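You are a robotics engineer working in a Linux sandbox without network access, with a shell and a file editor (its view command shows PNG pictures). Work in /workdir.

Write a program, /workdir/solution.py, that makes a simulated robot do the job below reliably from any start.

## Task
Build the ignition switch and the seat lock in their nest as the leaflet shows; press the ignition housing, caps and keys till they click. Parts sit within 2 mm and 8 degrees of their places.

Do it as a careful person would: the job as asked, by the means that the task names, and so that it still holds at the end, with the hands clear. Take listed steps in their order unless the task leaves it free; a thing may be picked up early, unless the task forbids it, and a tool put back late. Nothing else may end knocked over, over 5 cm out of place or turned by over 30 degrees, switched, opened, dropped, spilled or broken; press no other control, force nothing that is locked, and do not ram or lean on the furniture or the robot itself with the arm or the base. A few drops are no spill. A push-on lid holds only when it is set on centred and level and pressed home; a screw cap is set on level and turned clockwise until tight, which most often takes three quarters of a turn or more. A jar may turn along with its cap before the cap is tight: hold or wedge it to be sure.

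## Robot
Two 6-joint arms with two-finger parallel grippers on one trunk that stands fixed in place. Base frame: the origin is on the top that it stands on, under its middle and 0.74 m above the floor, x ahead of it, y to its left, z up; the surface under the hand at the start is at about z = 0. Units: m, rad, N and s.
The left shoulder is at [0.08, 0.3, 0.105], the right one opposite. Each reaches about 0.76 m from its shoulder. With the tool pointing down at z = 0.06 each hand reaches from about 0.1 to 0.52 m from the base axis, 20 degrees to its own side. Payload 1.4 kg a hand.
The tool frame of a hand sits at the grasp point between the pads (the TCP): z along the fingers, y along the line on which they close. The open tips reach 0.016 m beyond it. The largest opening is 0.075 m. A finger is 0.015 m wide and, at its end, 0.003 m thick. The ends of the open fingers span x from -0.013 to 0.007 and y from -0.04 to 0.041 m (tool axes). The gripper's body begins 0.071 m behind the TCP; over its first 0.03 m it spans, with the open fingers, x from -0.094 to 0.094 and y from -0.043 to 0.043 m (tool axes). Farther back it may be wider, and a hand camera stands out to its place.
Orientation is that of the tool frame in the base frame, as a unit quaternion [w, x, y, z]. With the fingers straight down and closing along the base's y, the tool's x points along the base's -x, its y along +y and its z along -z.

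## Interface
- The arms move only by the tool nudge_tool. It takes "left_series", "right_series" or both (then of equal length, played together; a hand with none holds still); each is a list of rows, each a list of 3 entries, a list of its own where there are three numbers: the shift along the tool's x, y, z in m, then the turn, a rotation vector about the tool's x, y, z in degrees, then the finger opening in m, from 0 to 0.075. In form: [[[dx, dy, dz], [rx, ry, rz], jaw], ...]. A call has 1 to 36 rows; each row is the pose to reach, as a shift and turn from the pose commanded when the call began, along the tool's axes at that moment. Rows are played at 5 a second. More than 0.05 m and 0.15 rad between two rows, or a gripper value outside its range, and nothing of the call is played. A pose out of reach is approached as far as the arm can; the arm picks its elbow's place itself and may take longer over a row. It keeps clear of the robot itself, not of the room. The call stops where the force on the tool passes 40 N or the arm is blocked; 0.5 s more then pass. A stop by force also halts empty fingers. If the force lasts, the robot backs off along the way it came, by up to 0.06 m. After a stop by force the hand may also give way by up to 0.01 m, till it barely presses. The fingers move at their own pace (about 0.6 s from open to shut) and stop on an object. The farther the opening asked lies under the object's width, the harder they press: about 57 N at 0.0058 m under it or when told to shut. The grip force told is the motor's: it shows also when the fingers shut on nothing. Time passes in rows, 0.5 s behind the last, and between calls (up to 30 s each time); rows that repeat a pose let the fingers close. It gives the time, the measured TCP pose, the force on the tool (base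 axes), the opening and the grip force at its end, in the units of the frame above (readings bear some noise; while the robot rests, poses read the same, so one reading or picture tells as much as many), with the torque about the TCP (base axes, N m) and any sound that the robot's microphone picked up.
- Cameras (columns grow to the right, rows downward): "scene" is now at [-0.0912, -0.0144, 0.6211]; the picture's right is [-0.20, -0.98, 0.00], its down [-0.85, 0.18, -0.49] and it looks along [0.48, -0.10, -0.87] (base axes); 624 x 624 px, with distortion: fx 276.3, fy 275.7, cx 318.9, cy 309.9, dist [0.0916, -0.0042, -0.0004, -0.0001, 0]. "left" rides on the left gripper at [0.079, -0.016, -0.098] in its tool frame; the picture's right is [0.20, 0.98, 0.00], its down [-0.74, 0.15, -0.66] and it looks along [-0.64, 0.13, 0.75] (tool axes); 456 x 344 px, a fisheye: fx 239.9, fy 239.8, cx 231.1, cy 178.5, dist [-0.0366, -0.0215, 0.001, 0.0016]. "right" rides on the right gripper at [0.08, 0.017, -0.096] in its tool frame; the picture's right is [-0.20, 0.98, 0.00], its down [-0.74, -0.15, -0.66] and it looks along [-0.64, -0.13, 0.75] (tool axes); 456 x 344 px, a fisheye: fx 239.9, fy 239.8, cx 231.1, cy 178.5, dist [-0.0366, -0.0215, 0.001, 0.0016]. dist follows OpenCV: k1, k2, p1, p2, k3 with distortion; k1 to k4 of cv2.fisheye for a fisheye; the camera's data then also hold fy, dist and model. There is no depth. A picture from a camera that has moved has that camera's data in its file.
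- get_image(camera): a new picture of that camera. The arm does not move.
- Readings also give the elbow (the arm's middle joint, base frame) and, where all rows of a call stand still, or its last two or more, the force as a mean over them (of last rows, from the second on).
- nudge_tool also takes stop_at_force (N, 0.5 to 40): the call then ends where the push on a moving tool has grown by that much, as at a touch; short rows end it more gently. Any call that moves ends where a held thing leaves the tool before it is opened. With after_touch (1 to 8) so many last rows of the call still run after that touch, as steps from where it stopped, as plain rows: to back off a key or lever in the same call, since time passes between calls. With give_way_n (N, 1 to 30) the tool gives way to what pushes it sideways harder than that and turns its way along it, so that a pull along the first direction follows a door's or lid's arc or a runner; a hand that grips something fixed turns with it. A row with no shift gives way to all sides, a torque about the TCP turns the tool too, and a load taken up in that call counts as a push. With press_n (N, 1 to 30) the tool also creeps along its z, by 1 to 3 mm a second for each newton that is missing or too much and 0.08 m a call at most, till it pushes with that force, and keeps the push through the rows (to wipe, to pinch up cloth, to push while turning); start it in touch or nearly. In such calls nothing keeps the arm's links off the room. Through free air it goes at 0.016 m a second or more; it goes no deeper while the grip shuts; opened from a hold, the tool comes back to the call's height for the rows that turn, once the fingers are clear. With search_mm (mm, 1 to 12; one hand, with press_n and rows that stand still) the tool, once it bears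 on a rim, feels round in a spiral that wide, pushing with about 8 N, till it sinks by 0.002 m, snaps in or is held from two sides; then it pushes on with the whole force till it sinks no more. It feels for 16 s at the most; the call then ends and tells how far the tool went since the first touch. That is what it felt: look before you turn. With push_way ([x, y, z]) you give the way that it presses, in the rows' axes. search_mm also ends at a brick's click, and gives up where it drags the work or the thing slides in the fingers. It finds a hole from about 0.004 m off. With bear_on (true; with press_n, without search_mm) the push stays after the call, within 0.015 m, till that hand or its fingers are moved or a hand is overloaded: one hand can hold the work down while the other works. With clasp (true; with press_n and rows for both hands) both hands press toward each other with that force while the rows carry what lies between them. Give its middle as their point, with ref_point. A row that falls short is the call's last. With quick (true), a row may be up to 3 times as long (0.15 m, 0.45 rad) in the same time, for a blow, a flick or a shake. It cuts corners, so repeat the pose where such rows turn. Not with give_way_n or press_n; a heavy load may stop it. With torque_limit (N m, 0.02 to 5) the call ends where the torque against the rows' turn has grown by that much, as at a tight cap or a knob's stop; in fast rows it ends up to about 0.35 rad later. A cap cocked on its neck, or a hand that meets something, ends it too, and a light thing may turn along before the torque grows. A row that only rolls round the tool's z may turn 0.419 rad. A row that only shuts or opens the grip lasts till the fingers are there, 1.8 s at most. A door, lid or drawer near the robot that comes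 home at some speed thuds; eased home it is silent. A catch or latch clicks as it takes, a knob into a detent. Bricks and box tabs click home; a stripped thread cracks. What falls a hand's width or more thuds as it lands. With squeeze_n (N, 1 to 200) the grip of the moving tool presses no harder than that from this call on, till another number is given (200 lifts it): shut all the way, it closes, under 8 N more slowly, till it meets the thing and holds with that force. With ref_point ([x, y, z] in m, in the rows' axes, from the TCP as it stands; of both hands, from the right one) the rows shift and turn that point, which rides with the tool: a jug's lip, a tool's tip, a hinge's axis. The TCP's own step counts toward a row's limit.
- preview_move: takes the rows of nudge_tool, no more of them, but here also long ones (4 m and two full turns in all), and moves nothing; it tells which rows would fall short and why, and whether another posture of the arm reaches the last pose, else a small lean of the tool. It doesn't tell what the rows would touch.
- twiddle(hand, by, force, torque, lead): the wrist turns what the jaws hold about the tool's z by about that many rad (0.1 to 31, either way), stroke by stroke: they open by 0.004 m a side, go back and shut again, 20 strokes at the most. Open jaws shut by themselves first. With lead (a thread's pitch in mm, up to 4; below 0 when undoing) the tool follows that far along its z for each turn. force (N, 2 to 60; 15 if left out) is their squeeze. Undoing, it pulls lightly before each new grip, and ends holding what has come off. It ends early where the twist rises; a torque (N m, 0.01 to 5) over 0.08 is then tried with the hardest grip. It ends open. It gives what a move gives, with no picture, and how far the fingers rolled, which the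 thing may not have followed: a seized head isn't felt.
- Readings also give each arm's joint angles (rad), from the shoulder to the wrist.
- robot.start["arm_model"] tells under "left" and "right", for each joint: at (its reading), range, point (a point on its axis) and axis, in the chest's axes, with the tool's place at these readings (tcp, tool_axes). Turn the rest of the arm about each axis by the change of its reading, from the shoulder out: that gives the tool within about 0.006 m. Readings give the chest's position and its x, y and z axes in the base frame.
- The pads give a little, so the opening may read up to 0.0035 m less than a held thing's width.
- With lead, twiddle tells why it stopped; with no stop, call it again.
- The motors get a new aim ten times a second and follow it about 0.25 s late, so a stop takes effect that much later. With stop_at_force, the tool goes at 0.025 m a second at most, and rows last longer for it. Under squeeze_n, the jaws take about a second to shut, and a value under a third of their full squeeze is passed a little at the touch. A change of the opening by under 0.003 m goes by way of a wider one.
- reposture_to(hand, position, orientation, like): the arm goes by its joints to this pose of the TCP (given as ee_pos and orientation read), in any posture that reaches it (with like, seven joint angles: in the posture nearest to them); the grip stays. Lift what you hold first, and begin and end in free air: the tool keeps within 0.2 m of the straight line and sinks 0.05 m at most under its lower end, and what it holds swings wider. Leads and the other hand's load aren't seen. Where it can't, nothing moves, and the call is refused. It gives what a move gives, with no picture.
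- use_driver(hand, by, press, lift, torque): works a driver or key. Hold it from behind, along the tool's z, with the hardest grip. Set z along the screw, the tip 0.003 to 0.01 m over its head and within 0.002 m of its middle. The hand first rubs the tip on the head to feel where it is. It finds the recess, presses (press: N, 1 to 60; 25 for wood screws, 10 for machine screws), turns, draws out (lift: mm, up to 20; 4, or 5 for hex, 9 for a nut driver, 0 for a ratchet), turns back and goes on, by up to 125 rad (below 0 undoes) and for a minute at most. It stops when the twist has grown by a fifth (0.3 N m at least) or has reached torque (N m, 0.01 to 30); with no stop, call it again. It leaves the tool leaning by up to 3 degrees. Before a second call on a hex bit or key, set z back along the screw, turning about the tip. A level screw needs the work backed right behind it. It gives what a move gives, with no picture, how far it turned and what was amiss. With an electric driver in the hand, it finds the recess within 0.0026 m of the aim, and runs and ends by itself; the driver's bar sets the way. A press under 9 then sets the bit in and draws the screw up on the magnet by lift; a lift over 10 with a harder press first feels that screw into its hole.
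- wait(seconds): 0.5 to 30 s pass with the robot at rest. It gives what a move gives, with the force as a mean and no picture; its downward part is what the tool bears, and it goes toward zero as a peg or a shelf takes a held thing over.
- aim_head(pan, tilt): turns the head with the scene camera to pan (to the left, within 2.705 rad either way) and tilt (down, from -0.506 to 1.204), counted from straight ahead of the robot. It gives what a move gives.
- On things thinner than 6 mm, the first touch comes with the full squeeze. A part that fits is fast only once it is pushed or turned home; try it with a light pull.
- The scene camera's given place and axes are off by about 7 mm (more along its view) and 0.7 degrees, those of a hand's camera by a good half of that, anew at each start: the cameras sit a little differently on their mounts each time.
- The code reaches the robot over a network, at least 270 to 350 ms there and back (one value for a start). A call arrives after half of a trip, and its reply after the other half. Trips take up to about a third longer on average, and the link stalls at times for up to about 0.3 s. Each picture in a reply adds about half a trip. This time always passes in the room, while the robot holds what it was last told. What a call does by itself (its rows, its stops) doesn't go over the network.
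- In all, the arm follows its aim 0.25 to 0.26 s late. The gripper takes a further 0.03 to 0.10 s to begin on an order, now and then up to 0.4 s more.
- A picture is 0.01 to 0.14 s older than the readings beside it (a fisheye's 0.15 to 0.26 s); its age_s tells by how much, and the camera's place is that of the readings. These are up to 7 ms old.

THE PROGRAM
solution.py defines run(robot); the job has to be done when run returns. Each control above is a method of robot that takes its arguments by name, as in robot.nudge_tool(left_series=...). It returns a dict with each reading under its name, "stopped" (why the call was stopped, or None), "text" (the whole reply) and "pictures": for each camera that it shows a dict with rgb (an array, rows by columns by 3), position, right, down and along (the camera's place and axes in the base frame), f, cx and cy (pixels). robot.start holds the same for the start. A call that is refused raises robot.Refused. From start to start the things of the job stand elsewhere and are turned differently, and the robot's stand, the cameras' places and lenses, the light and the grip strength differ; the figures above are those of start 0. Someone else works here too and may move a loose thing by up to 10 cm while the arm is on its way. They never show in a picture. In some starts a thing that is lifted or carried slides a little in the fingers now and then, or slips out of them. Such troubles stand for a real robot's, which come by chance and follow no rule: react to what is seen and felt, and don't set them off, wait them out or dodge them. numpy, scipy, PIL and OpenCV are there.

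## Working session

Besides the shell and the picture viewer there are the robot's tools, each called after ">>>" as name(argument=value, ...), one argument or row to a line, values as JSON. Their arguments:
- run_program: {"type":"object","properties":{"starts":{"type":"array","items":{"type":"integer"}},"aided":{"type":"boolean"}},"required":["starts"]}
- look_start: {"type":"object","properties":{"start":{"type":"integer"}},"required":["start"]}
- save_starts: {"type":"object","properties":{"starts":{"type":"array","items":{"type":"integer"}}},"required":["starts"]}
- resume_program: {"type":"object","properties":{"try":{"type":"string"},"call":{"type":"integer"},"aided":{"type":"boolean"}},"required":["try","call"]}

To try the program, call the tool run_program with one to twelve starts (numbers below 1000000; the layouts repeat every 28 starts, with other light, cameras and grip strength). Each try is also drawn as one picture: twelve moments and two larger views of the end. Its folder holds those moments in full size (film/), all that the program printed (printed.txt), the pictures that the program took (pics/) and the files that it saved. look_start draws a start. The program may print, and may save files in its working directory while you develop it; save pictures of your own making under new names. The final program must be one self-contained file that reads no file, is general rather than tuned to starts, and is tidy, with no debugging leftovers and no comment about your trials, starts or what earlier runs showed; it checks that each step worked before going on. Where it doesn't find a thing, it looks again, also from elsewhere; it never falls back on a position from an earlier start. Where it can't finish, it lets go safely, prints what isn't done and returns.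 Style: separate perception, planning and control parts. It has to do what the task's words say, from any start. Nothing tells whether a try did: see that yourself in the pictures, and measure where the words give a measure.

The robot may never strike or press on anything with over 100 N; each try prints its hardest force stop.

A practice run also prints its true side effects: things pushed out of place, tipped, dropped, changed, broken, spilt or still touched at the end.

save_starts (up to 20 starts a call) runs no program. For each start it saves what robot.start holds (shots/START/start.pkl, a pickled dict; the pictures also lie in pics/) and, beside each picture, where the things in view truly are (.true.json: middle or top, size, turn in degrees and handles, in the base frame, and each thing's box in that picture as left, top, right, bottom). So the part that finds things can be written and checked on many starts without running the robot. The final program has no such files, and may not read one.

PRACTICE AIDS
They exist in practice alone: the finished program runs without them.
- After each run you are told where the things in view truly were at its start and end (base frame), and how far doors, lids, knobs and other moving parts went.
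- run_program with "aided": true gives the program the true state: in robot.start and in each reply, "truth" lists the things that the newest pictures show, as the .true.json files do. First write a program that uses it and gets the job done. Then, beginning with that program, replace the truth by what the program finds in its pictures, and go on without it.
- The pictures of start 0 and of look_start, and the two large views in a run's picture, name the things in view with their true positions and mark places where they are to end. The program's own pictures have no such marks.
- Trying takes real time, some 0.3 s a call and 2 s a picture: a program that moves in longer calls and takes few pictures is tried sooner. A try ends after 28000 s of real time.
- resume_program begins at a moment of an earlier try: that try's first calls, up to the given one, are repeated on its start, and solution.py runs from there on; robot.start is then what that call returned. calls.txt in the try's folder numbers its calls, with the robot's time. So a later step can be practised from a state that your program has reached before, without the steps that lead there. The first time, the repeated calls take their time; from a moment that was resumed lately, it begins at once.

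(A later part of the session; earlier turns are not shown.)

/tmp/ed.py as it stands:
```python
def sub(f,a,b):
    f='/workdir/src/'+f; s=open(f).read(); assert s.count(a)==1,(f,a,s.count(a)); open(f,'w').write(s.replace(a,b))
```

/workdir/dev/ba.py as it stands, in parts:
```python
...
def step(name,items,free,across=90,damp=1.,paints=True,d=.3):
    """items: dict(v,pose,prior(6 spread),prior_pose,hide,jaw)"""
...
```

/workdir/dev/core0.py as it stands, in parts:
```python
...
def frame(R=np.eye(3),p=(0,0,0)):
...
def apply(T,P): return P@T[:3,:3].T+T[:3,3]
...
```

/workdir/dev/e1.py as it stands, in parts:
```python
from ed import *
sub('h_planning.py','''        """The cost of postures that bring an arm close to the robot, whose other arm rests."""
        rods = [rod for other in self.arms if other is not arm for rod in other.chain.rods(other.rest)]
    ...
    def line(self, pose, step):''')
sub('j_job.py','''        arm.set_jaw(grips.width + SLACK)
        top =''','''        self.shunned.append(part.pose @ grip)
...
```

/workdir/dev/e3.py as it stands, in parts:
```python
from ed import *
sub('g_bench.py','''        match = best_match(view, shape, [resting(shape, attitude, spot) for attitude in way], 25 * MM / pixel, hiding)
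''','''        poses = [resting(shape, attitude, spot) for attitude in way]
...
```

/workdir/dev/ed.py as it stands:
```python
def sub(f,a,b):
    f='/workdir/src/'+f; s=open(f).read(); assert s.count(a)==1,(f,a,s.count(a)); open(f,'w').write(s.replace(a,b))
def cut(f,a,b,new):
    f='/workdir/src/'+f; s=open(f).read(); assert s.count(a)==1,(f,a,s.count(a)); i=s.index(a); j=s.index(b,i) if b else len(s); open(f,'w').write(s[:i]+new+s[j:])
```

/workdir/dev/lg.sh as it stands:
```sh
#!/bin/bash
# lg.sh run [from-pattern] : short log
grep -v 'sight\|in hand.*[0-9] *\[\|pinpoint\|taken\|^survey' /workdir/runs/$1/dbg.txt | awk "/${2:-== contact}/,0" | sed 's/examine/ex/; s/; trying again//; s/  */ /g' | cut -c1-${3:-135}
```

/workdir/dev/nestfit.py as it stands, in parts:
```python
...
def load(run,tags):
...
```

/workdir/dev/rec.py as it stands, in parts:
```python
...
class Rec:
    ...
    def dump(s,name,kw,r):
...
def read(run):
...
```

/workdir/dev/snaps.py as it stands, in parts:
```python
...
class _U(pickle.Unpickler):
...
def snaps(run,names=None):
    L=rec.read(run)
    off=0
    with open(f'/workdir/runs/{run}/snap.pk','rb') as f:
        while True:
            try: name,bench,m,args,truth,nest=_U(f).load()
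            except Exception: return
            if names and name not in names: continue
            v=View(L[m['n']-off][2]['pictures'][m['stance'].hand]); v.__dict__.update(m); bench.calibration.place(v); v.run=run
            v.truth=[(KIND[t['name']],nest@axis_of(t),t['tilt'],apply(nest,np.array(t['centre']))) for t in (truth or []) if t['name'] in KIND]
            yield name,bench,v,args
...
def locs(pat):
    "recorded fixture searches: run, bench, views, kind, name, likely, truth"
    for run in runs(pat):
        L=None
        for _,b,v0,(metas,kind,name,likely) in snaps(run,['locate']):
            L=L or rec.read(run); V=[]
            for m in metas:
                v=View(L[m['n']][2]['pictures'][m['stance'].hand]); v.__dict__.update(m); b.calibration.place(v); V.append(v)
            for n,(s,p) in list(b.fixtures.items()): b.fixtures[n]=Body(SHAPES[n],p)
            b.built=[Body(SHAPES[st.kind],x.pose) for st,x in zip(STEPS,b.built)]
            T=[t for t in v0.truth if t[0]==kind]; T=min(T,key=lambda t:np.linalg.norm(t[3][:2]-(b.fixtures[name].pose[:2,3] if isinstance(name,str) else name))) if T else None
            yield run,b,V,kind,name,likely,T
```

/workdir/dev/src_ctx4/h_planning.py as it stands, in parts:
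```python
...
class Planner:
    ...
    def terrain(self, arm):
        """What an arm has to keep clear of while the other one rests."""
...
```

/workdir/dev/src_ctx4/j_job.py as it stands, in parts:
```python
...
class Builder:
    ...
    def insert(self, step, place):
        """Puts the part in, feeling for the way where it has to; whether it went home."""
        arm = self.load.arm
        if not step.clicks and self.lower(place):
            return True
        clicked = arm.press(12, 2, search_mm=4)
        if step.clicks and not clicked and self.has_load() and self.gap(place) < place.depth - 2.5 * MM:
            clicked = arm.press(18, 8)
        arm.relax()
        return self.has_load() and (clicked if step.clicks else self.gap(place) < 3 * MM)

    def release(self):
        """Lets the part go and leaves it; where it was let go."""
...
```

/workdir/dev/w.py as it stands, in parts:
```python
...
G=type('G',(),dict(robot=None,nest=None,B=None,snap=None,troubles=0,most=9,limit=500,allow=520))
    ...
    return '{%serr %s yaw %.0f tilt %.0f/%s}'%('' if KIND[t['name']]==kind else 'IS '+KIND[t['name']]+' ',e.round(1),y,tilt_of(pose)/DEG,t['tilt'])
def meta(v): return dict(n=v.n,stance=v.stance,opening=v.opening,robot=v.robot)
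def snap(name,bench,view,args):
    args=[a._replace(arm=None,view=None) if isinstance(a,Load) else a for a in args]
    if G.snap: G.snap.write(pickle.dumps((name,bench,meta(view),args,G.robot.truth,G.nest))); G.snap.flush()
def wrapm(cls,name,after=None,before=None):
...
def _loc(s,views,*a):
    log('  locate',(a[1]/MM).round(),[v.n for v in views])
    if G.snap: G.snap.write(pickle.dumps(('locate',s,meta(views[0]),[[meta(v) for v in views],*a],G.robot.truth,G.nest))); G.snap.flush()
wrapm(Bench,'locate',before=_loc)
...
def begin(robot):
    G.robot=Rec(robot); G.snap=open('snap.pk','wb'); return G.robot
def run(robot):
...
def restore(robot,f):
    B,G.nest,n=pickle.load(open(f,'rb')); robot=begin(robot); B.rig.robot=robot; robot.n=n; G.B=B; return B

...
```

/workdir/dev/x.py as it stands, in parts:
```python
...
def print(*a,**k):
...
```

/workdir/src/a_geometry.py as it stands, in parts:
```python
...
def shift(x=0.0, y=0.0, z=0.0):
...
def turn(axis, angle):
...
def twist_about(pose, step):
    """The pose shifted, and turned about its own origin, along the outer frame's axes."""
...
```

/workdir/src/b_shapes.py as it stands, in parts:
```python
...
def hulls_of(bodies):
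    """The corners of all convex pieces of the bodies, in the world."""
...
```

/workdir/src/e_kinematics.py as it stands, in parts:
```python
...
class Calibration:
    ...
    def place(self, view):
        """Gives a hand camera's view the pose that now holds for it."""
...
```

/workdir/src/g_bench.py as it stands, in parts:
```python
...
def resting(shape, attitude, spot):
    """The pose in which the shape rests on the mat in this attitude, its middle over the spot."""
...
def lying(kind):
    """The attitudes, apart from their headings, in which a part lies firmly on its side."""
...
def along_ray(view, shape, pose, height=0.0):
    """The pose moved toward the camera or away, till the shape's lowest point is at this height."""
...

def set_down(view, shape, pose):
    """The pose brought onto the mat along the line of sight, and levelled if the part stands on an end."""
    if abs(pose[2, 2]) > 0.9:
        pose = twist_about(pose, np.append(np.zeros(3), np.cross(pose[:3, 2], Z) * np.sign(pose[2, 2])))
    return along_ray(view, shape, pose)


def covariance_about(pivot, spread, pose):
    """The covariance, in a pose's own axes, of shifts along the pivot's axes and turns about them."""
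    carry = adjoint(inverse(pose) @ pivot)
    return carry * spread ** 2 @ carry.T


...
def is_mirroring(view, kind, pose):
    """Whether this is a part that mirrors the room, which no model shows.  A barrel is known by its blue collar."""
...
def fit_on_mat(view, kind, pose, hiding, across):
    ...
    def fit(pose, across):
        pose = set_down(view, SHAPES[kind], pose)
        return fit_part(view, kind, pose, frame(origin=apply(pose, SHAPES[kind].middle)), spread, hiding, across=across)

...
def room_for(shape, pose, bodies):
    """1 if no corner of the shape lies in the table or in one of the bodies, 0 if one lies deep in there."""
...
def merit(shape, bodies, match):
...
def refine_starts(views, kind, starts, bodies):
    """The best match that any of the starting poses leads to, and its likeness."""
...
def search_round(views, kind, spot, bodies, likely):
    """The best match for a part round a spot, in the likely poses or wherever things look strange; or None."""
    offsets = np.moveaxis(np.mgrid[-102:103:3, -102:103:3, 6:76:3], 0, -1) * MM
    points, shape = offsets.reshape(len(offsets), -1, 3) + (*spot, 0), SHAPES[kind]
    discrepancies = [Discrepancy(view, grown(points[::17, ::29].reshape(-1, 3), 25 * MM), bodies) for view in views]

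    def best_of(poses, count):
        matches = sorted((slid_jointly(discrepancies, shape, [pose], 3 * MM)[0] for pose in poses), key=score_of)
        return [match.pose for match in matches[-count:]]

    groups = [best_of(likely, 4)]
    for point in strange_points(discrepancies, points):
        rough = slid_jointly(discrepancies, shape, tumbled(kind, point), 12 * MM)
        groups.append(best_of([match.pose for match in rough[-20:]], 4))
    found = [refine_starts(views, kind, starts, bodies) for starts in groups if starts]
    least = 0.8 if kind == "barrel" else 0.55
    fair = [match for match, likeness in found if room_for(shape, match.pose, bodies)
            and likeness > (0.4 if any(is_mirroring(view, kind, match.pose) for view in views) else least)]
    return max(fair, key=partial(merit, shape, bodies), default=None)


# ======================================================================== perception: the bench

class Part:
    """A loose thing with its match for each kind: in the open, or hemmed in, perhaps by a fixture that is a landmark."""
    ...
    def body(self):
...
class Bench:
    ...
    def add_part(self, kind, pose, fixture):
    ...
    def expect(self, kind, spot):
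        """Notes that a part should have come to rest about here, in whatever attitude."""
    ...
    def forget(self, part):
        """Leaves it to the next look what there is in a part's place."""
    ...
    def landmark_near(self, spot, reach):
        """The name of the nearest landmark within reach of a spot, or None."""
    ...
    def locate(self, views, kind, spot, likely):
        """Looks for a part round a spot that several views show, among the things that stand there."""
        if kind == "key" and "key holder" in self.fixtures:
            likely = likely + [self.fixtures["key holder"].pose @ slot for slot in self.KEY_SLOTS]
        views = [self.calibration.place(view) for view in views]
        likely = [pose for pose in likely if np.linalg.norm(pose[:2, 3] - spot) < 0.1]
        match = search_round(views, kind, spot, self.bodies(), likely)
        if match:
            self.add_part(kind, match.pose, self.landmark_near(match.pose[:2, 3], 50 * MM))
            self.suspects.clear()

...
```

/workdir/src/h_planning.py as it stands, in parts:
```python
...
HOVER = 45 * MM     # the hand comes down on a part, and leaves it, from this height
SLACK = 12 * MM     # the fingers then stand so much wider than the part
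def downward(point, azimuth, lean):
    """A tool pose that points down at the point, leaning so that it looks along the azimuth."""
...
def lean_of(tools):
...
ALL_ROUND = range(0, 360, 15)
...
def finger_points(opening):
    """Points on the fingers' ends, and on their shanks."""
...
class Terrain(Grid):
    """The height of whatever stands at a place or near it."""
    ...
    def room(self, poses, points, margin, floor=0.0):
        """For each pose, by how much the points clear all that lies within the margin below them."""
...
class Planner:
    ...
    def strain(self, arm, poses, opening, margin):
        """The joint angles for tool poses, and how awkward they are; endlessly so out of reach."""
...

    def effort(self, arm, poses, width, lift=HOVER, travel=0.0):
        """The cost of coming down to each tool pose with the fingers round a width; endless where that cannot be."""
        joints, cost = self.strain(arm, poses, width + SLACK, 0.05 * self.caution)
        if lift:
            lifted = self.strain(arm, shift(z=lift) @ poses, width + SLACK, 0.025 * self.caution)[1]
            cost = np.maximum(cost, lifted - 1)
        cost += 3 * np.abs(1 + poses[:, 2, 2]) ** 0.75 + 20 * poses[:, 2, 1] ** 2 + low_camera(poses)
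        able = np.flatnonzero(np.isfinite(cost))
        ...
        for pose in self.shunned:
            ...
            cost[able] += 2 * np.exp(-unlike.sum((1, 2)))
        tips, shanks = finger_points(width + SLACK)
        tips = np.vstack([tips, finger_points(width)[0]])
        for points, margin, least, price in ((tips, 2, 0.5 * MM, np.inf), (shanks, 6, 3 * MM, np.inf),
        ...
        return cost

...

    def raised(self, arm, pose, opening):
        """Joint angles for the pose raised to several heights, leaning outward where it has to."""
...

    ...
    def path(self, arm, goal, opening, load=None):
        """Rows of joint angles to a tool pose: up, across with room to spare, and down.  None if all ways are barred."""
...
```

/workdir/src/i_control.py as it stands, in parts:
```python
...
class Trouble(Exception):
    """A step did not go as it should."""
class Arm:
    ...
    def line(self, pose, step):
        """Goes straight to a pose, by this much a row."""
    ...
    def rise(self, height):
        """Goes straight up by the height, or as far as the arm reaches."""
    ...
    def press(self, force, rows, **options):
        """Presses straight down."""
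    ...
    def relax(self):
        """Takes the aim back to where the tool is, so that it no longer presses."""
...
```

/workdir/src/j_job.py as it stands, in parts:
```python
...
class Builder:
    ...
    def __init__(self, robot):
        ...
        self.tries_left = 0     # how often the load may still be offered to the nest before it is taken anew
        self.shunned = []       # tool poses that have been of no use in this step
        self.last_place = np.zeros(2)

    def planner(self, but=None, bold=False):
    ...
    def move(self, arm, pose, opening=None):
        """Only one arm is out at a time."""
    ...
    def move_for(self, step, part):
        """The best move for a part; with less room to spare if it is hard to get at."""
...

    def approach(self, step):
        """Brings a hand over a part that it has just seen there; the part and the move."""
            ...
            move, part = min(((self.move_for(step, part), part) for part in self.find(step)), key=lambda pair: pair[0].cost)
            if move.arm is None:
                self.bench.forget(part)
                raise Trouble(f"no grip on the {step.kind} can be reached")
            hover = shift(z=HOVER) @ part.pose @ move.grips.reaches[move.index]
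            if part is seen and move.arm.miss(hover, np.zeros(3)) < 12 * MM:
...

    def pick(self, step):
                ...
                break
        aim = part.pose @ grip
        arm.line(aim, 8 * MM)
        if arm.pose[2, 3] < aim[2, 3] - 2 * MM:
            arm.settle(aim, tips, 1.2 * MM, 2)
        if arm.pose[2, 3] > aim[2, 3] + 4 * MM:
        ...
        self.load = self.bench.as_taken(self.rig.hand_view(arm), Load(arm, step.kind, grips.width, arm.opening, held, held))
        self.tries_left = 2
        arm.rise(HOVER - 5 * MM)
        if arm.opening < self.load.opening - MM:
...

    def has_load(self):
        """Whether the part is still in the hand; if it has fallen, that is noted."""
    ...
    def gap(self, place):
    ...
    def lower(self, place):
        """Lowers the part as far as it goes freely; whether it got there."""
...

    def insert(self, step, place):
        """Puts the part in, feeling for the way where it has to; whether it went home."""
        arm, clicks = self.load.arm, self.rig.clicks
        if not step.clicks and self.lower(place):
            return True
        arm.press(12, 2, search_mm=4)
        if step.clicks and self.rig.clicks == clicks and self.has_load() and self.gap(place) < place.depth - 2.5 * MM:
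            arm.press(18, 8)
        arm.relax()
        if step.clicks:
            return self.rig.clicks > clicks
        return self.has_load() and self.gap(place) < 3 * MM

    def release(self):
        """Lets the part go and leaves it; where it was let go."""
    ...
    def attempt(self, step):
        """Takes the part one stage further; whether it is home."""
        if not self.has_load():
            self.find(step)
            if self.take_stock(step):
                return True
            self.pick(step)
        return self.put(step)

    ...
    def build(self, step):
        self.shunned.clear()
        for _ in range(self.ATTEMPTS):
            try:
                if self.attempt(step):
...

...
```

```bash
cd /workdir; dev/lg.sh 026_start2 'black cap call' | grep -v 'look at' | cut -c1-130 | sed -n 12,50p; echo; dev/lg.sh 026_start11 'black cap call' | grep -v 'look at' | cut -c1-130
```

```text
 candidate 0.3 like 0.46 room 1.0 [10. 89. 23.] {err [ 9.8 56.8 -28.7] yaw -2 tilt 122/0} 1s
 grip left cost 1.3 lean -0 > 0 480s
 [198 492s] stopped in row 5 (left hand): the held thing left the tool; the commanded pose is now the measured one 
!! black cap: stopped in row 5 (left hand): the held thing left the tool; the commanded pose is now the measured one [199 496s]
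 locate [41. 87.] [201, 203, 205]
 candidate 62.1 like 0.89 room 1.0 [-1. 32. 53.] {err [-0.8 0.2 0.7] yaw 7 tilt 3/0} 2s
 candidate 46.3 like 0.67 room 1.0 [ 0. 32. 60.] {err [ 0.3 -0.1 7.5] yaw 2 tilt 167/0} 2s
 candidate 3.8 like 0.50 room 1.0 [-39. 181. 99.] {err [-39.1 149.2 47.5] yaw 7 tilt 48/0} 2s
 candidate 60.9 like 0.88 room 1.0 [-1. 32. 52.] {err [-0.8 0.2 0.5] yaw -1 tilt 1/0} 2s
 candidate 3.6 like 0.49 room 1.0 [-41. 182. 98.] {err [-41.3 149.9 46. ] yaw -5 tilt 49/0} 1s
 grip right cost 1.3 lean 3 > 0 538s
 aligned [ 0.1 0.1 12.7 -0.2 -0. 0.1] 565s
 [226 585s] {'the right tool went since the first touch': [-0.0004, 0.0004, -0.0001]}
 inserted False [ 0.1 0.7 1.1 1.7 -0.7 -0.1] 589s
!! black cap: the black cap does not go home [228 589s]
 aligned [ 0.6 -0.1 13.9 -0.2 -0.1 -0. ] 598s
 [236 618s] {'the right tool went since the first touch': [0.0001, 0.0004, -0.0001]}
 inserted False [ 0. 0.5 0.8 1.3 -0.2 -0.1] 622s
!! black cap: the black cap does not go home [238 622s]
DROP black cap [ 72. -47. 121.] lies [([0.0, 32.0, 52.0], 0)]
!! black cap: dropped on purpose [245 631s]
 locate [30. 7.] [247, 249, 251]
 candidate 40.8 like 0.95 room 1.0 [-1. 33. 52.] {err [-0.6 0.6 0. ] yaw -4 tilt 0/0} 2s
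 candidate 47.1 like 0.91 room 1.0 [ 0. 33. 55.] {err [0.4 0.7 3.2] yaw 3 tilt 21/0} 2s
 candidate 0.9 like 0.61 room 0.0 [19. 88. 1.] {err [ 19.5 56.1 -51. ] yaw 7 tilt 85/0} 1s
 candidate 32.0 like 0.84 room 0.0 [ 0. 33. 54.] {err [0.1 1.4 1.7] yaw -2 tilt 134/0} 2s
 candidate 3.9 like 0.82 room 0.0 [-48. 59. 5.] {err [-48.3 27.3 -47. ] yaw -4 tilt 84/0} 1s
 grip left cost 1.8 lean 1 > -20 677s
 aligned [ 0.1 -0.7 13.6 0.1 -0.5 -0.1] 702s
 [269 721s] {'the left tool went since the first touch': [0.0012, 0.0012, -0.0041]}
 inserted False [ 0. -0.8 7.2 4.6 -1.8 2. ] 724s
!! black cap: the black cap does not go home [271 724s]
 aligned [-0.4 -1. 14.1 -0.4 -0.5 -0.1] 735s
 [279 754s] {'the left tool went since the first touch': [0.0001, 0.0006, -0.0008]}
 inserted False [ 1.2 0.5 7.3 3.6 -3.5 2. ] 757s
!! black cap: the black cap does not go home [281 757s]
 [283 762s] {'heard': 'pop'}
 aligned [-1.1 -2.6 28.1 -0.1 1.2 -0.2] 781s
 lowered False [ 0.9 -2.2 26.4 0.3 0.5 0.2]

== black cap call 166 422s
 ex #168 [-121. -22.] d 76 black 0.65 silver 0.36 {err [-0. 0.5 -0.7] yaw -2 tilt 0/0}
 grip right cost 0.7 lean -0 > 0 428s
 [176 444s] {'heard': 'thud'}
DROP black cap [-34. 29. 130.] lies [([-60.0, 24.0, 8.0], 0)]
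!! black cap: dropped on purpose [181 449s]
 locate [-48. 23.] [183, 185, 187]
 candidate 3.4 like 0.38 room 0.5 [ 1. 32. 40.] {err [60.8 8.2 31.7] yaw 0 tilt 16/0} 1s
 candidate 1.9 like 0.59 room 0.5 [-60. 24. 9.] {err [-0.1 -0.2 0.6] yaw -3 tilt 14/0} 1s
 candidate 1.1 like 0.17 room 1.0 [-50. 23. 24.] {err [ 9.7 -1.4 16.2] yaw 4 tilt 63/0} 1s
 candidate 0.5 like 0.31 room 0.0 [-58. 24. 9.] {err [1.7 0.4 1.1] yaw 4 tilt 46/0} 1s
 candidate 1.2 like 0.18 room 1.0 [-50. 23. 24.] {err [ 9.5 -1.4 16. ] yaw -5 tilt 62/0} 2s
 grip right cost 1.2 lean 5 > -10 486s
 aligned [-0.3 -0.8 12.9 1.1 -0.6 0.1] 511s
 [203 517s] stopped in row 2 (right hand): it sank and bears again, or is held from two sides; the commanded pose is now the measu
 inserted False [-0.2 1.7 3.1 4.1 0.3 0.6] 521s
!! black cap: the black cap does not go home [205 521s]
DROP black cap [ -2. 36. 129.] lies [([-0.0, 31.0, 52.0], 0)]
!! dropped on purpose [211 529s]
 locate [-1. 36.] [214, 216, 218]
 candidate 41.4 like 0.94 room 1.0 [ 0. 32. 52.] {err [0. 1. 0.2] yaw -2 tilt 2/0} 3s
 candidate 16.5 like 0.50 room 1.0 [-1. 38. 66.] {err [-1.4 6.8 14.3] yaw -4 tilt 41/0} 4s
 candidate 18.5 like 0.71 room 0.0 [ 1. 40. 52.] {err [0.8 9.3 0.2] yaw 1 tilt 86/0} 3s
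 candidate 1.0 like 0.59 room 0.0 [ 9. 49. 13.] {err [ 9.2 18. -39.2] yaw 3 tilt 104/0} 2s
 candidate 0.4 like 0.26 room 0.0 [26. 87. -3.] {err [ 26.2 56. -54.7] yaw 1 tilt 83/0} 2s
 grip right cost 1.3 lean -1 > 0 576s
 aligned [ 0.2 0.2 14.3 -0.1 0.3 0. ] 597s
 [234 603s] stopped in row 2 (right hand): it sank and bears again, or is held from two sides; the commanded pose is now the measu
 inserted True [-0.5 -0.7 0. 0.5 0.1 -0.1] 604s
== silver cap call 237 608s
 ex #239 [-166. 8.] d 75 silver 0.54 {err [-0.6 -0.5 0.1] yaw -2 tilt 0/0}
 grip right cost 0.9 lean 0 > 0 611s
DROP silver cap [ -2. -44. 81.] lies [([-1.0, -43.0, 57.0], 1)]
!! silver cap: dropped on purpose [255 637s]
 aligned [-0.2 -0.2 12.4 0. 0.1 0.2] 663s
 [271 667s] stopped in row 2 (right hand): it sank and bears again, or is held from two sides; the commanded pose is now the measu
 inserted True [-1.1 -0.1 1.3 0.6 0.3 0.4] 668s
== ignition key call 274 672s
 grip right cost 0.3 lean 0 > 0 675s
DROP key [ 29. -27. 150.] lies [([48.0, -19.0, 7.0], 90), ([35.0, -271.0, 31.0], 0)]
!! ignition key: dropped on purpose [290 696s]
 locate [ 37. -56.] [292, 294, 296]
 candidate -0.0 like 0.20 room 1.0 [-1. 51. 53.] {err [-49. 70.4 45.9] yaw -83 tilt 31/90} 1s
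 candidate 15.6 like 0.64 room 1.0 [ 48. -19. 7.] {err [ 0.4 -0.1 -0.1] yaw -88 tilt 91/90} 2s
 candidate 15.6 like 0.64 room 1.0 [ 48. -19. 7.] {err [ 0.4 -0.1 -0.4] yaw -88 tilt 91/90} 2s
 candidate 12.5 like 0.62 room 0.5 [48. 0. 8.] {err [-0.4 19.3 0.8] yaw -84 tilt 86/90} 2s
 candidate 15.6 like 0.64 room 1.0 [ 48. -19. 7.] {err [ 0.3 -0.2 0.2] yaw -86 tilt 93/90} 2s
!! ignition key: no grip on the key can be reached [296 710s]
 locate [ 48. -19.] [298, 300, 302]
 candidate -2.8 like -1.24 room 0.5 [-1. 42. 53.] {err [-49.1 61.5 46.1] yaw -61 tilt 19/90} 2s
 candidate 19.9 like 0.64 room 1.0 [ 49. -19. 7.] {err [ 0.7 -0.4 0.3] yaw -89 tilt 90/90} 2s
 candidate 20.2 like 0.65 room 1.0 [ 48. -19. 8.] {err [ 0.5 -0.3 0.6] yaw -88 tilt 92/90} 2s
 candidate 15.2 like 0.57 room 1.0 [48. -0. 8.] {err [ 0.1 18.9 0.7] yaw -86 tilt 85/90} 2s
 candidate 19.9 like 0.64 room 1.0 [ 49. -19. 7.] {err [ 0.7 -0.3 0.2] yaw -89 tilt 89/90} 2s
!! ignition key: no grip on the key can be reached [302 746s]
 locate [ 48. -19.] [304, 306, 308]
 candidate -1.9 like -0.22 room 0.5 [ 1. 28. 74.] {err [-47. 46.6 67.4] yaw 35 tilt 10/90} 3s
 candidate 20.4 like 0.67 room 1.0 [ 48. -19. 8.] {err [ 0.4 -0.2 0.5] yaw -88 tilt 91/90} 2s
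 candidate 20.2 like 0.66 room 1.0 [ 48. -19. 7.] {err [ 0.4 -0.1 0.4] yaw -88 tilt 90/90} 2s
 candidate 16.2 like 0.64 room 1.0 [51. 3. 7.] {err [ 2.5 21.9 0.4] yaw 88 tilt 91/90} 2s
 candidate 20.2 like 0.66 room 1.0 [ 48. -19. 7.] {err [ 0.5 -0.2 0.3] yaw -88 tilt 90/90} 2s
!! ignition key: no grip on the key can be reached [308 784s]
 locate [ 48. -19.] [310, 312, 314]
 candidate -0.0 like 0.04 room 1.0 [ 5. 43. 55.] {err [-43.1 62.2 47.9] yaw 87 tilt 18/90} 2s
 candidate 20.6 like 0.67 room 1.0 [ 49. -19. 8.] {err [ 0.5 -0.4 0.6] yaw -89 tilt 89/90} 2s
 candidate 20.4 like 0.66 room 1.0 [ 48. -19. 8.] {err [ 0.5 -0.4 0.8] yaw -89 tilt 89/90} 2s
 candidate 15.7 like 0.59 room 1.0 [50. -0. 11.] {err [ 2.2 18.6 4.4] yaw 81 tilt 83/90} 2s
 candidate 20.1 like 0.67 room 1.0 [ 48. -18. 8.] {err [0.1 0.6 1.3] yaw -85 tilt 83/90} 2s
!! ignition key: no grip on the key can be reached [314 824s]
 locate [ 49. -19.] [316, 318, 320]
 candidate -1.6 like -0.83 room 1.0 [ 9. 41. 52.] {err [-39.1 59.7 44.8] yaw 85 tilt 21/90} 2s
 candidate 22.1 like 0.66 room 1.0 [ 48. -19. 7.] {err [ 0.3 -0.3 0.3] yaw -89 tilt 89/90} 2s
 candidate 22.0 like 0.65 room 1.0 [ 48. -19. 8.] {err [ 0.3 -0.4 0.8] yaw -88 tilt 89/90} 2s
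 candidate 17.7 like 0.62 room 0.5 [48. -0. 8.] {err [ 0.1 18.9 1.3] yaw -89 tilt 89/90} 2s
 candidate 22.8 like 0.67 room 1.0 [ 48. -19. 8.] {err [ 0.3 -0.2 0.9] yaw -90 tilt 88/90} 2s
!! ignition key: no grip on the key can be reached [320 863s]
 locate [ 48. -19.] [322, 324, 326]
 candidate -1.8 like -0.65 room 1.0 [ 3. 46. 53.] {err [-45.1 65. 46.5] yaw -67 tilt 21/90} 2s
 candidate 20.3 like 0.68 room 1.0 [ 49. -19. 8.] {err [ 0.6 -0.3 0.5] yaw -88 tilt 90/90} 2s
 candidate 20.1 like 0.67 room 1.0 [ 49. -19. 7.] {err [ 0.5 -0.2 0.2] yaw -89 tilt 90/90} 2s
 candidate 15.6 like 0.62 room 1.0 [51. 2. 8.] {err [ 2.6 21.5 1.3] yaw 87 tilt 90/90} 2s
 candidate 18.7 like 0.65 room 1.0 [ 48. -18. 9.] {err [0.5 1.1 1.9] yaw 85 tilt 81/90} 2s
!! ignition key: no grip on the key can be reached [326 901s]
 locate [ 49. -19.] [328, 330, 332]
 candidate -0.5 like -0.10 room 1.0 [-4. 30. 71.] {err [-51.9 48.6 64.1] yaw -4 tilt 9/90} 2s
 candidate 21.2 like 0.67 room 1.0 [ 49. -19. 7.] {err [ 0.7 -0.3 0.1] yaw -89 tilt 90/90} 2s
 candidate 21.8 like 0.68 room 1.0 [ 49. -19. 7.] {err [ 0.7 -0.3 0.2] yaw -88 tilt 90/90} 2s
 candidate 16.3 like 0.59 room 1.0 [50. -0. 11.] {err [ 2.4 18.6 4.2] yaw 82 tilt 85/90} 2s
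 candidate 21.6 like 0.67 room 1.0 [ 49. -19. 7.] {err [ 0.7 -0.3 0.4] yaw -90 tilt 89/90} 2s
!! ignition key: no grip on the key can be reached [332 939s]
 locate [ 49. -19.] [334, 336, 338]
 candidate -1.0 like -0.15 room 1.0 [-3. 29. 72.] {err [-51.3 48.4 64.8] yaw 29 tilt 9/90} 2s
 candidate 20.0 like 0.66 room 1.0 [ 49. -19. 7.] {err [ 0.6 -0.3 0.5] yaw -88 tilt 90/90} 2s
 candidate 20.1 like 0.66 room 1.0 [ 49. -19. 8.] {err [ 0.6 -0.4 0.8] yaw -88 tilt 90/90} 2s
 candidate 15.1 like 0.57 room 1.0 [50. -1. 11.] {err [ 2. 18.5 3.9] yaw 83 tilt 85/90} 3s
 candidate 20.3 like 0.66 room 1.0 [ 49. -19. 7.] {err [ 0.7 -0.3 0.4] yaw -88 tilt 90/90} 2s
!! ignition key: no grip on the key can be reached [338 979s]
== abort call 338 979s
END 979s
```

```bash
cd /workdir; cat src/i_control.py | grep -v '^\s*$'; cat dev/rec.py
```

```text
# ======================================================================== control: the robot
class Trouble(Exception):
    """A step did not go as it should."""
class Arm:
    """Moves one tool to poses in the world, making up for the friction in its joints."""
    BAND = np.array([4.5, 11, 11, 8, 7, 7.5]) * 1e-3    # how far a joint trails its aim
    PLAY = 0.003                                        # the turn that takes up a joint's play
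    ROW = np.array([35 * MM, 0.12])                     # the longest step between two rows
    def __init__(self, rig, chain):
        self.rig, self.calibration, self.chain, self.hand = rig, rig.calibration, chain, chain.hand
        self.stance = Stance(self.hand, chain.read(rig.reply), np.zeros(6))
        self.rest = self.stance.joints
        self.commanded = read_pose(rig.reply, self.hand)
        self.trim = np.zeros(6)
        self.jaw = min(self.opening, WIDE_OPEN)
        self.trail, self.stops = [], []     # joint angles that it has gone through, and at which it was stopped
    @property
    def pose(self):
        return self.calibration.tool(self.stance)
    @property
    def foot(self):
        return apply(self.calibration.footing(self.hand), self.chain.points[0]) * (1, 1, 0)
    @property
    def opening(self):
        return max(0.0, self.rig.reply[f"{self.hand}_opening"])
    @property
    def resting(self):
        return np.abs(self.stance.joints - self.rest).max() < 0.05
    def poses_at(self, rows):
        return self.calibration.footing(self.hand) @ self.chain.pose(rows + self.calibration.joint_errors(self.stance))
    def hulls(self, joints, margin=0):
        return [apply(self.calibration.stand, hull) for hull in self.chain.hulls(joints, margin)]
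    def joints_for(self, pose):
        joints = self.calibration.joints_for(pose, self.stance)
        if not np.isfinite(joints).all():
            raise Trouble(f"the {self.hand} arm cannot reach its aim")
        return joints
    def rows(self, waypoints, pace=1.0):
        """Joint angles that lead straight from each waypoint to the next, and linger there."""
        rows = []
        for start, goal in zip(waypoints, waypoints[1:]):
            poses = self.chain.pose(np.linspace(start, goal, 7))
            steps = np.array([untwist(inverse(a) @ b) for a, b in zip(poses, poses[1:])])
            length = (6 * np.linalg.norm(steps.reshape(-1, 2, 3), axis=2) / self.ROW).max() / pace
            if length > 0.01:
                rows += list(np.linspace(start, goal, int(length) + 2)[1:]) + [goal]
        return rows or waypoints[-1:]
    def note(self, reply):
        joints = self.chain.read(reply)
        sides = np.clip(self.stance.sides + (joints - self.stance.joints) / self.PLAY, -1, 1)
        self.stance = Stance(self.hand, joints, sides)
    def play(self, aims, jaw=None, **options):
        """Sends the tool through poses of the base frame.  Only a call that presses may be stopped."""
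        self.jaw = self.jaw if jaw is None else min(jaw, WIDE_OPEN)
        aims = [pose for a, b in zip([self.commanded] + aims, aims) for pose in between(a, b, 45 * MM, 0.14)]
        for first in range(0, len(aims), 36):
            batch = aims[first:first + 36]
            steps = [untwist(inverse(self.commanded) @ aim) for aim in batch]
            rows = [[list(step[:3]), list(step[3:] / DEG), self.jaw] for step in steps]
            reply = self.rig.call("nudge_tool", **{f"{self.hand}_series": rows}, **options)
            self.commanded = batch[-1]
            short = any("out of reach" in name for name in reply)
            if reply["stopped"] or short:
                self.commanded, self.trim = read_pose(reply, self.hand), np.zeros(6)
                if "press_n" not in options:
                    raise Trouble(reply["stopped"] or f"the {self.hand} arm fell short")
        return reply
    def drive(self, path, jaw=None):
        """Goes through rows of joint angles, each joint's aim running ahead by its friction."""
        aim = self.chain.solve(self.commanded)
        aim = np.where(np.isfinite(aim), aim, self.stance.joints) - self.trim
        last, sides, aims = self.stance.joints.copy(), self.stance.sides.copy(), []
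        for joints in path:
            moving = np.abs(joints - last) > 0.0015
            aim = np.where(moving, joints + np.sign(joints - last) * self.BAND, aim)
            sides = np.where(moving, np.clip(sides + (joints - last) / self.PLAY, -1, 1), sides)
            last = np.where(moving, joints, last)
            aims.append(self.chain.pose(np.clip(aim + self.trim, self.chain.low, self.chain.high)))
        self.play(aims, jaw)
        self.stance = self.stance._replace(sides=sides)
    def follow(self, path, jaw=None):
        """Goes through rows of joint angles; where it is stopped, it goes a little way back as it came."""
        self.trail.append(self.stance.joints)
        try:
            self.drive(path, jaw)
            self.trail += path
        except Trouble:
            self.stops.append(self.stance.joints)
            self.trail += path[:np.linalg.norm(np.array(path) - self.stance.joints, axis=1).argmin()]
            self.retrace()
            raise
    def retrace(self):
        back, here = [], self.stance.joints
        while self.trail and all(np.abs(joints - here).max() < 0.15 for joints in back):
            joints = self.trail.pop()
            if self.chain.pose(joints)[2, 3] > min(self.chain.pose(here)[2, 3], 0.08) - 3 * MM:
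                back.append(joints)
        if back and np.abs(back[-1] - here).max() < 0.6:
            self.drive(back)
    def line(self, pose, step):
        """Goes straight to a pose, by this much a row."""
        path = [self.joints_for(stop) for stop in between(self.pose, pose, step, self.ROW[1])]
        self.follow(path + path[-1:])
    def rise(self, height):
        """Goes straight up by the height, or as far as the arm reaches."""
        for share in (1, 0.8, 0.6, 0.4, 0.2):
            goal = shift(z=height * share) @ self.pose
            joints = self.calibration.joints_for(goal, self.stance)
            if ((joints > self.chain.low) & (joints < self.chain.high)).all() and joints[2] > 0.3:
                return self.line(goal, 12 * MM)
    def miss(self, pose, point):
        """How far the tool is from a pose, judged at one of its points; height and turn count less."""
        offset = apply(self.pose, point) - apply(pose, point)
        askew = np.linalg.norm(rotvec(self.pose[:3, :3].T @ pose[:3, :3]))
        return max(np.linalg.norm(offset * (1, 1, 0.5)), askew / 25)
    def settle(self, pose, point, tolerance, tries):
        """Comes down to a pose from just above it, until it misses by less than the tolerance."""
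        for _ in range(tries):
            goal = self.joints_for(pose)
            back = self.joints_for(shift(z=8 * MM) @ pose) - goal
            back[[0, 4, 5]] = 0
            back = np.where(back < 0, -1, 1) * np.maximum(np.abs(back), 0.008)
            self.follow(self.rows([self.stance.joints, goal + back]) + [goal + back / 2, goal, goal])
            self.trim += 0.5 * np.clip(goal - self.stance.joints, -0.02, 0.02)
            if self.miss(pose, point) < tolerance:
                break
    def press(self, force, rows, **options):
        """Presses straight down."""
        down = self.commanded[:3, :3].T @ self.calibration.footing(self.hand)[:3, :3].T @ -Z
        self.play([self.commanded] * rows, press_n=force, push_way=list(down), **options)
    def relax(self):
        """Takes the aim back to where the tool is, so that it no longer presses."""
        reply = self.rig.reply
        self.rig.call("reposture_to", hand=self.hand, position=list(reply[f"{self.hand}_ee_pos"]),
                      orientation=list(reply[f"{self.hand}_orientation"]), like=list(reply[f"{self.hand}_joint angles"]))
        self.commanded, self.trim = read_pose(reply, self.hand), np.zeros(6)
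    def set_jaw(self, opening):
        self.play([self.commanded] * 2, opening)
class Rig:
    """The robot: its latest readings, its arms and its cameras."""
    def __init__(self, robot):
        self.robot, self.reply = robot, robot.start
        chains = {hand: Chain(robot.start, hand) for hand in HANDS}
        mounts = {hand: inverse(read_pose(robot.start, hand)) @ View(robot.start["pictures"][hand]).pose for hand in HANDS}
        self.calibration = Calibration(chains, mounts, np.eye(4))
        self.arms = [Arm(self, chains[hand]) for hand in HANDS]
        self.clicks = 0
    def call(self, name, **arguments):
        try:
            self.reply = getattr(self.robot, name)(**arguments)
        except self.robot.Refused as refusal:
            raise Trouble(f"{name} was refused: {refusal}") from refusal
        self.clicks += "snap" in (self.reply.get("heard") or "")
        for arm in self.arms:
            arm.note(self.reply)
        return self.reply
    def picture(self, camera):
        return self.robot.get_image(camera=camera)["pictures"][camera]
    def hulls(self, but=None):
        """What of the robot may show in a picture."""
        arms = [hull for arm in self.arms if arm is not but for hull in arm.hulls(arm.stance.joints, 15)]
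        return mounting(self.calibration, 12) + arms
    def scene_view(self, picture):
        view = View(picture)
        view.pose, view.robot = self.calibration.stand @ view.pose, self.hulls()
        return view
    def hand_view(self, arm):
        view = View(self.picture(arm.hand))
        view.stance, view.opening = arm.stance, arm.opening
        self.calibration.place(view)
        view.robot = self.hulls(but=arm) + hulls_of(view.fingers)
        return view
# logging wrapper round the robot (dev only)
import pickle,time,builtins,numpy as np
class Rec:
    def __init__(s,robot):
        s.r=robot; s.start=robot.start; s.Refused=robot.Refused; s.log=[]; s.truth=robot.start.get('truth'); s.n=0; s.npic=0; s.f=open('log.pk','wb'); s.dump('start',{},robot.start)
    def dump(s,name,kw,r):
        pickle.dump((name,kw,dict(r)),s.f); s.f.flush()
    def __getattr__(s,name):
        f=getattr(s.r,name)
        def g(**kw):
            r=f(**kw); s.n+=1; s.dump(name,kw,r)
            if r.get('truth'): s.truth=r['truth']
            known=('stopped','text','clock','pictures','truth','chest','head pan','taken','_ee_pos','_orientation','_force','_wrist_torque','_opening','_joint angles','_elbow','_mean force','joints allow','stops so far')
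            extra={k:v for k,v in r.items() if not any(w in k for w in known)}
            if r['stopped'] or extra: print('  [%d %.0fs]'%(s.n,r.get('clock',0)),r['stopped'] or '',extra or '')
            return r
        return g
def read(run):
    out=[]
    with open(f'/workdir/runs/{run}/log.pk','rb') as f:
        while True:
            try: out.append(pickle.load(f))
            except Exception: return out
```

```bash
cd /workdir/dev; cat > /tmp/e.py <<'E'
from ed import *
# a part that clicks in as it falls is home
sub('i_control.py','''        self.clicks += "snap" in (self.reply.get("heard") or "")
''','''        heard = self.reply.get("heard") or ""
        self.clicks += ("snap" in heard) - ("pop" in heard)
''')
sub('i_control.py','''        self.clicks = 0
''','''        self.clicks = 0     # how many parts were heard to click in, less those that came out again
''')
sub('j_job.py','''        self.shunned = []       # tool poses''','''        self.misgrips = 0       # how often in a row the fingers have failed to get the part
        self.clicks = 0         # the clicks heard before this step
        self.shunned = []       # tool poses''')
sub('j_job.py','''        arm, clicks = self.load.arm, self.rig.clicks
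        if not step.clicks and self.lower(place):
            return True
        arm.press(12, 2, search_mm=4)
        if step.clicks and self.rig.clicks == clicks and self.has_load() and self.gap(place) < place.depth - 2.5 * MM:
            arm.press(18, 8)
        arm.relax()
        if step.clicks:
            return self.rig.clicks > clicks
''','''        arm = self.load.arm
        if self.has_clicked(step) or not step.clicks and self.lower(place):
            return True
        arm.press(12, 2, search_mm=4)
        if step.clicks and not self.has_clicked(step) and self.has_load() and self.gap(place) < place.depth - 2.5 * MM:
            arm.press(18, 8)
        arm.relax()
        if step.clicks:
            return self.has_clicked(step)
''')
sub('j_job.py','''    def insert(self, step, place):''','''    def has_clicked(self, step):
        return step.clicks and self.rig.clicks > self.clicks

    def insert(self, step, place):''')
sub('j_job.py','''        """Takes the part one stage further; whether it is home."""
''','''        """Takes the part one stage further; whether it is home."""
        if self.has_clicked(step):      # it may click in by its own fall
            if self.has_load():
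                self.release()
            return True
''')
sub('j_job.py','''        self.shunned.clear()
''','''        self.shunned.clear()
        self.clicks = self.rig.clicks
''')
# pushing
sub('j_job.py','''            if move.arm is None:
                self.bench.forget(part)
                raise Trouble(f"no grip on the {step.kind} can be reached")
''','''            if move.arm is None or self.misgrips > 2 and part.hemmed:
                self.misgrips = 0
                self.shove(part)
                raise Trouble(f"the {step.kind} could not be gripped where it lay")
''')
sub('j_job.py','''    def approach(self, step):''','''    def shove(self, part):
        """Pushes a part toward the open mat, if there is a way to."""
        arm, start, end = self.planner(but=part, bold=True).shove(part)
        if arm is None:
            self.bench.forget(part)
            return
        self.move(arm, shift(z=HOVER) @ start, 0)
        self.shunned.append(start)
        self.bench.parts.remove(part)
        self.bench.expect(part.kind, part.spot + (end - start)[:2, 3])
        arm.line(start, 8 * MM)
        arm.line(end, 5 * MM)
        arm.rise(HOVER)

    def approach(self, step):''')
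sub('j_job.py','''        aim = part.pose @ grip
        arm.line(aim, 8 * MM)
''','''        aim = part.pose @ grip
        self.misgrips += 1
        arm.line(aim, 8 * MM)
''')
sub('j_job.py','''        self.tries_left = 2
''','''        self.tries_left, self.misgrips = 2, 0
''')
sub('h_planning.py','''    def effort(self, arm, poses, width, lift=HOVER, travel=0.0):
        """The cost of coming down to each tool pose with the fingers round a width; endless where that cannot be."""
        joints, cost = self.strain(arm, poses, width + SLACK, 0.05 * self.caution)
        if lift:
            lifted = self.strain(arm, shift(z=lift) @ poses, width + SLACK, 0.025 * self.caution)[1]''','''    def effort(self, arm, poses, width, lift=HOVER, travel=0.0, slack=SLACK):
        """The cost of coming down to each tool pose with the fingers round a width; endless where that cannot be."""
        joints, cost = self.strain(arm, poses, width + slack, 0.05 * self.caution)
        if lift:
            lifted = self.strain(arm, shift(z=lift) @ poses, width + slack, 0.025 * self.caution)[1]''')
sub('h_planning.py','''        tips, shanks = finger_points(width + SLACK)
''','''        tips, shanks = finger_points(width + slack)
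''')
sub('h_planning.py','''    def raised(self, arm, pose, opening):''','''    def shove(self, part):
        """The arm, if there is one, and two poses between which its shut fingers push a part toward the open."""
        corners, centre = apply(part.pose, part.body.shape.corners), apply(part.pose, part.body.shape.centre)
        own, fingers = Terrain(hulls_of([part.body]), self.bench.edges), np.vstack(finger_points(0))
        best = np.inf, None, None, None
        for angle in ALL_ROUND:
            steps = np.array([frame(origin=apply(turn(Z, angle * DEG), X * length * MM)) for length in range(0, 48, 2)])
            snags = self.terrain.room(steps, corners, 2) < -2 * MM
            if snags[8:].any():
                continue
            hemmed = sum(self.terrain.room(steps[-3:], corners, margin)[0] < -2 * MM for margin in Terrain.MARGINS)
            for azimuth, lean in product(range(angle, angle + 360, 90), (-15, 0, 20, 40)):
                tool = downward(centre, azimuth * DEG, lean * DEG) @ shift(-MM, 0, -16 * MM)
                backs = np.linalg.inv(steps) @ shift(z=centre[2] - MM - apply(tool, fingers)[:, 2].min()) @ tool
                clear = backs[own.room(backs, fingers, 2) > 0]
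                if len(clear) and self.terrain.room(steps @ clear[0], fingers, 2).min() > 0.5 * MM:
                    ends = steps[[0, -1]] @ clear[0]
                    for arm in self.arms:
                        cost = self.effort(arm, ends, 0, slack=0).max() + 0.5 * snags.sum() + hemmed
                        best = (cost, arm, *ends) if cost < best[0] else best
        return best[1:]

    def raised(self, arm, pose, opening):''')
# search
cut('g_bench.py','''    found = [refine_starts(views''','''

# ======================================================================== perception: the bench''','''    fair = []
    for starts in filter(None, groups):
        match, likeness = refine_starts(views, kind, starts, bodies)
        least = 0.4 if any(is_mirroring(view, kind, match.pose) for view in views) else 0.8 if kind == "barrel" else 0.55
        if likeness > least and room_for(shape, match.pose, bodies):
            fair.append(match._replace(score=merit(shape, bodies, match) * (1.25 if starts is groups[0] else 1)))
    return max(fair, key=score_of, default=None)
''')
E
python - < /tmp/e.py
python - <<'E'
import re
s=open('/workdir/dev/rec.py').read()
s=s.replace("s.f=open('log.pk','wb');","s.f=Chunks('log');").replace("pickle.dump((name,kw,dict(r)),s.f); s.f.flush()","s.f.write(pickle.dumps((name,kw,dict(r))))")
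s=s.replace("class Rec:",'''import os
class Chunks:
    def __init__(s,name): s.name=name; s.k=0; s.f=open(name+'.pk','wb')
    def write(s,b):
        if s.f.tell()+len(b)>35e6: s.k+=1; s.f=open('%s%d.pk'%(s.name,s.k),'wb')
        s.f.write(b); s.f.flush()
    def flush(s): pass
def items(run,name,loader=pickle.load):
    k=0
    while os.path.exists(p:=f'/workdir/runs/{run}/{name}{k or ""}.pk'):
        k+=1
        with open(p,'rb') as f:
            while True:
                try: x=loader(f)
                except Exception: break
                yield x
class Rec:''')
s=s[:s.index('def read(run)')]+"def read(run): return list(items(run,'log'))\n"
open('/workdir/dev/rec.py','w').write(s)
s=open('/workdir/dev/w.py').read()
s=s.replace("G.snap=open('snap.pk','wb')","G.snap=rec.Chunks('snap')").replace("pickle.dumps((name,bench,","pickle.dumps((name,slim(bench),").replace("('locate',s,","('locate',slim(s),")
s=s.replace("def snap(name","def slim(b): b=_copy.copy(b); b.before=None; return b\ndef snap(name")
s=s.replace("def meta(v): return dict(n=v.n,","def meta(v): return dict(n=v.n,off=getattr(G,'off',0),").replace("robot.n=n; G.B=B;","robot.n=G.off=n; G.B=B;")
open('/workdir/dev/w.py','w').write(s)
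s=open('/workdir/dev/snaps.py').read()
a=s.index("    off=0\n"); b=s.index("            if names and name")
s=s[:a]+"    if True:\n        for name,bench,m,args,truth,nest in rec.items(run,'snap',lambda f:_U(f).load()):\n"+s[b:]
s=s.replace("L[m['n']-off]","L[m['n']-m.get('off',0)]").replace("L[m['n']][2]","L[m['n']-m.get('off',0)][2]")
open('/workdir/dev/snaps.py','w').write(s)
E
grep -l restore ../runs/*/solution.py | tail -2 | xargs tail -n 20; cat y.py | head -30
```

```text
# dev helpers on top of src
from mods import *
import pickle,json,builtins,sys,time
KIND={'contact block':'contact block','ignition housing':'ignition housing','seat lock housing':'seat housing','greased barrel':'barrel','black face cap':'black cap','silver face cap':'silver cap','scooter key':'key'}
U=np.repeat([MM,DEG],3)
DOWN=turn(Y,np.pi)
def axis_of(t):
    k=KIND[t['name']]; T=shift(*t['centre'][:2],t['foot_top_z'][0])@turn(Z,(t['yaw']+90)*DEG)
    return T@shift(x={'contact block':4.5*MM,'seat housing':-3*MM}.get(k,0))
```

```bash
cd /workdir/dev; cat > /tmp/e.py <<'E'
from ed import *
cut('g_bench.py','def set_down(','def covariance_about','''def levelled(pose):
    """The pose, set straight if the part about stands on an end."""
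    lean = np.cross(pose[:3, 2], Z) * np.sign(pose[2, 2]) * (abs(pose[2, 2]) > 0.9)
    return twist_about(pose, np.append(np.zeros(3), lean))


''')
sub('g_bench.py','pose = set_down(view, SHAPES[kind], pose)','pose = along_ray(view, SHAPES[kind], levelled(pose))')
sub('g_bench.py','''            self.add_part(kind, match.pose, self.landmark_near(match.pose[:2, 3], 50 * MM))
''','''            middle = apply(match.pose, SHAPES[kind].middle)
            on_mat = resting(SHAPES[kind], frame(levelled(match.pose)[:3, :3]), middle[:2])
            raised = middle[2] > apply(on_mat, SHAPES[kind].middle)[2] + 1.5 * MM
            self.add_part(kind, match.pose if raised else on_mat, self.landmark_near(middle[:2], 50 * MM))
''')
E
python - < /tmp/e.py; grep -n set_down ../src/*.py
cat > h6.py <<'E'
from y import *
B,nest,n=pickle.load(open('/workdir/runs/026_start11/c338.pkl','rb')); b=B.bench
sh=SHAPES['key']
for yaw in (90,-90):
    pose=shift(z=5*MM)@resting(sh,turn(Z,yaw*DEG)@lying('key')[0],(.048,-.019)); b.add_part('key',pose,'nest'); p=b.parts[-1]
    t0=time.time(); m=B.move_for(STEPS[7],p); print(m.cost,time.time()-t0)
    t0=time.time(); arm,s,e=B.planner(but=p,bold=True).shove(p); print(time.time()-t0, arm and (arm.hand,(apply(s,Z*.016)/MM).round(),(apply(e,Z*.016)/MM).round(),lean_of(s)/DEG))
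    b.parts.pop()
for x,y in ((.09,-.02),(-.09,.05),(0,-.15),(.1,.15)):
  for yaw in range(0,360,60):
    pose=resting(sh,turn(Z,yaw*DEG)@lying('key')[0],(x,y)); b.add_part('key',pose,None); p=b.parts[-1]
    m=B.move_for(STEPS[7],p); b.parts.pop()
    print(x,y,yaw,'%.1f'%m.cost,m.arm and (m.arm.hand,round(lean_of(pose@m.grips.poses[m.index])/DEG),round(lean_of(m.place.pose@m.grips.poses[m.index])/DEG),m.place.in_nest))
E
OMP_NUM_THREADS=1 python h6.py
```

```text
inf 0.19874215126037598
0.4317953586578369 ('right', array([43., 14.,  7.]), array([ 55., -31.,   7.]), np.float64(7.016709298534876e-15))
inf 0.07927489280700684
0.3556678295135498 ('right', array([ 41., -56.,   7.]), array([ 53., -12.,   7.]), np.float64(7.016709298534876e-15))
0.09 -0.02 0 13.0 ('right', 10, 10, False)
0.09 -0.02 60 13.0 ('right', 10, 10, False)
0.09 -0.02 120 12.1 ('right', 0, 0, False)
0.09 -0.02 180 11.8 ('right', 0, 0, False)
0.09 -0.02 240 11.8 ('right', 0, 0, False)
0.09 -0.02 300 12.0 ('right', 0, 0, False)
-0.09 0.05 0 12.0 ('right', 0, 0, False)
-0.09 0.05 60 7.2 ('left', -30, 60, True)
-0.09 0.05 120 12.0 ('right', 0, 0, False)
-0.09 0.05 180 9.1 ('left', -20, 70, True)
-0.09 0.05 240 7.7 ('left', -20, 70, True)
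-0.09 0.05 300 11.7 ('left', 0, 0, False)
0 -0.15 0 11.9 ('right', 0, 0, False)
0 -0.15 60 11.9 ('right', 0, 0, False)
0 -0.15 120 12.0 ('right', 0, 0, False)
0 -0.15 180 8.3 ('left', -30, 60, True)
0 -0.15 240 8.0 ('right', -40, 50, True)
0 -0.15 300 12.1 ('right', 0, 0, False)
0.1 0.15 0 13.0 ('left', 10, 10, False)
0.1 0.15 60 13.0 ('left', -10, -10, False)
0.1 0.15 120 13.3 ('left', 10, 10, False)
0.1 0.15 180 12.1 ('left', 0, 0, False)
0.1 0.15 240 12.0 ('left', 0, 0, False)
0.1 0.15 300 13.0 ('left', 10, 10, False)
```

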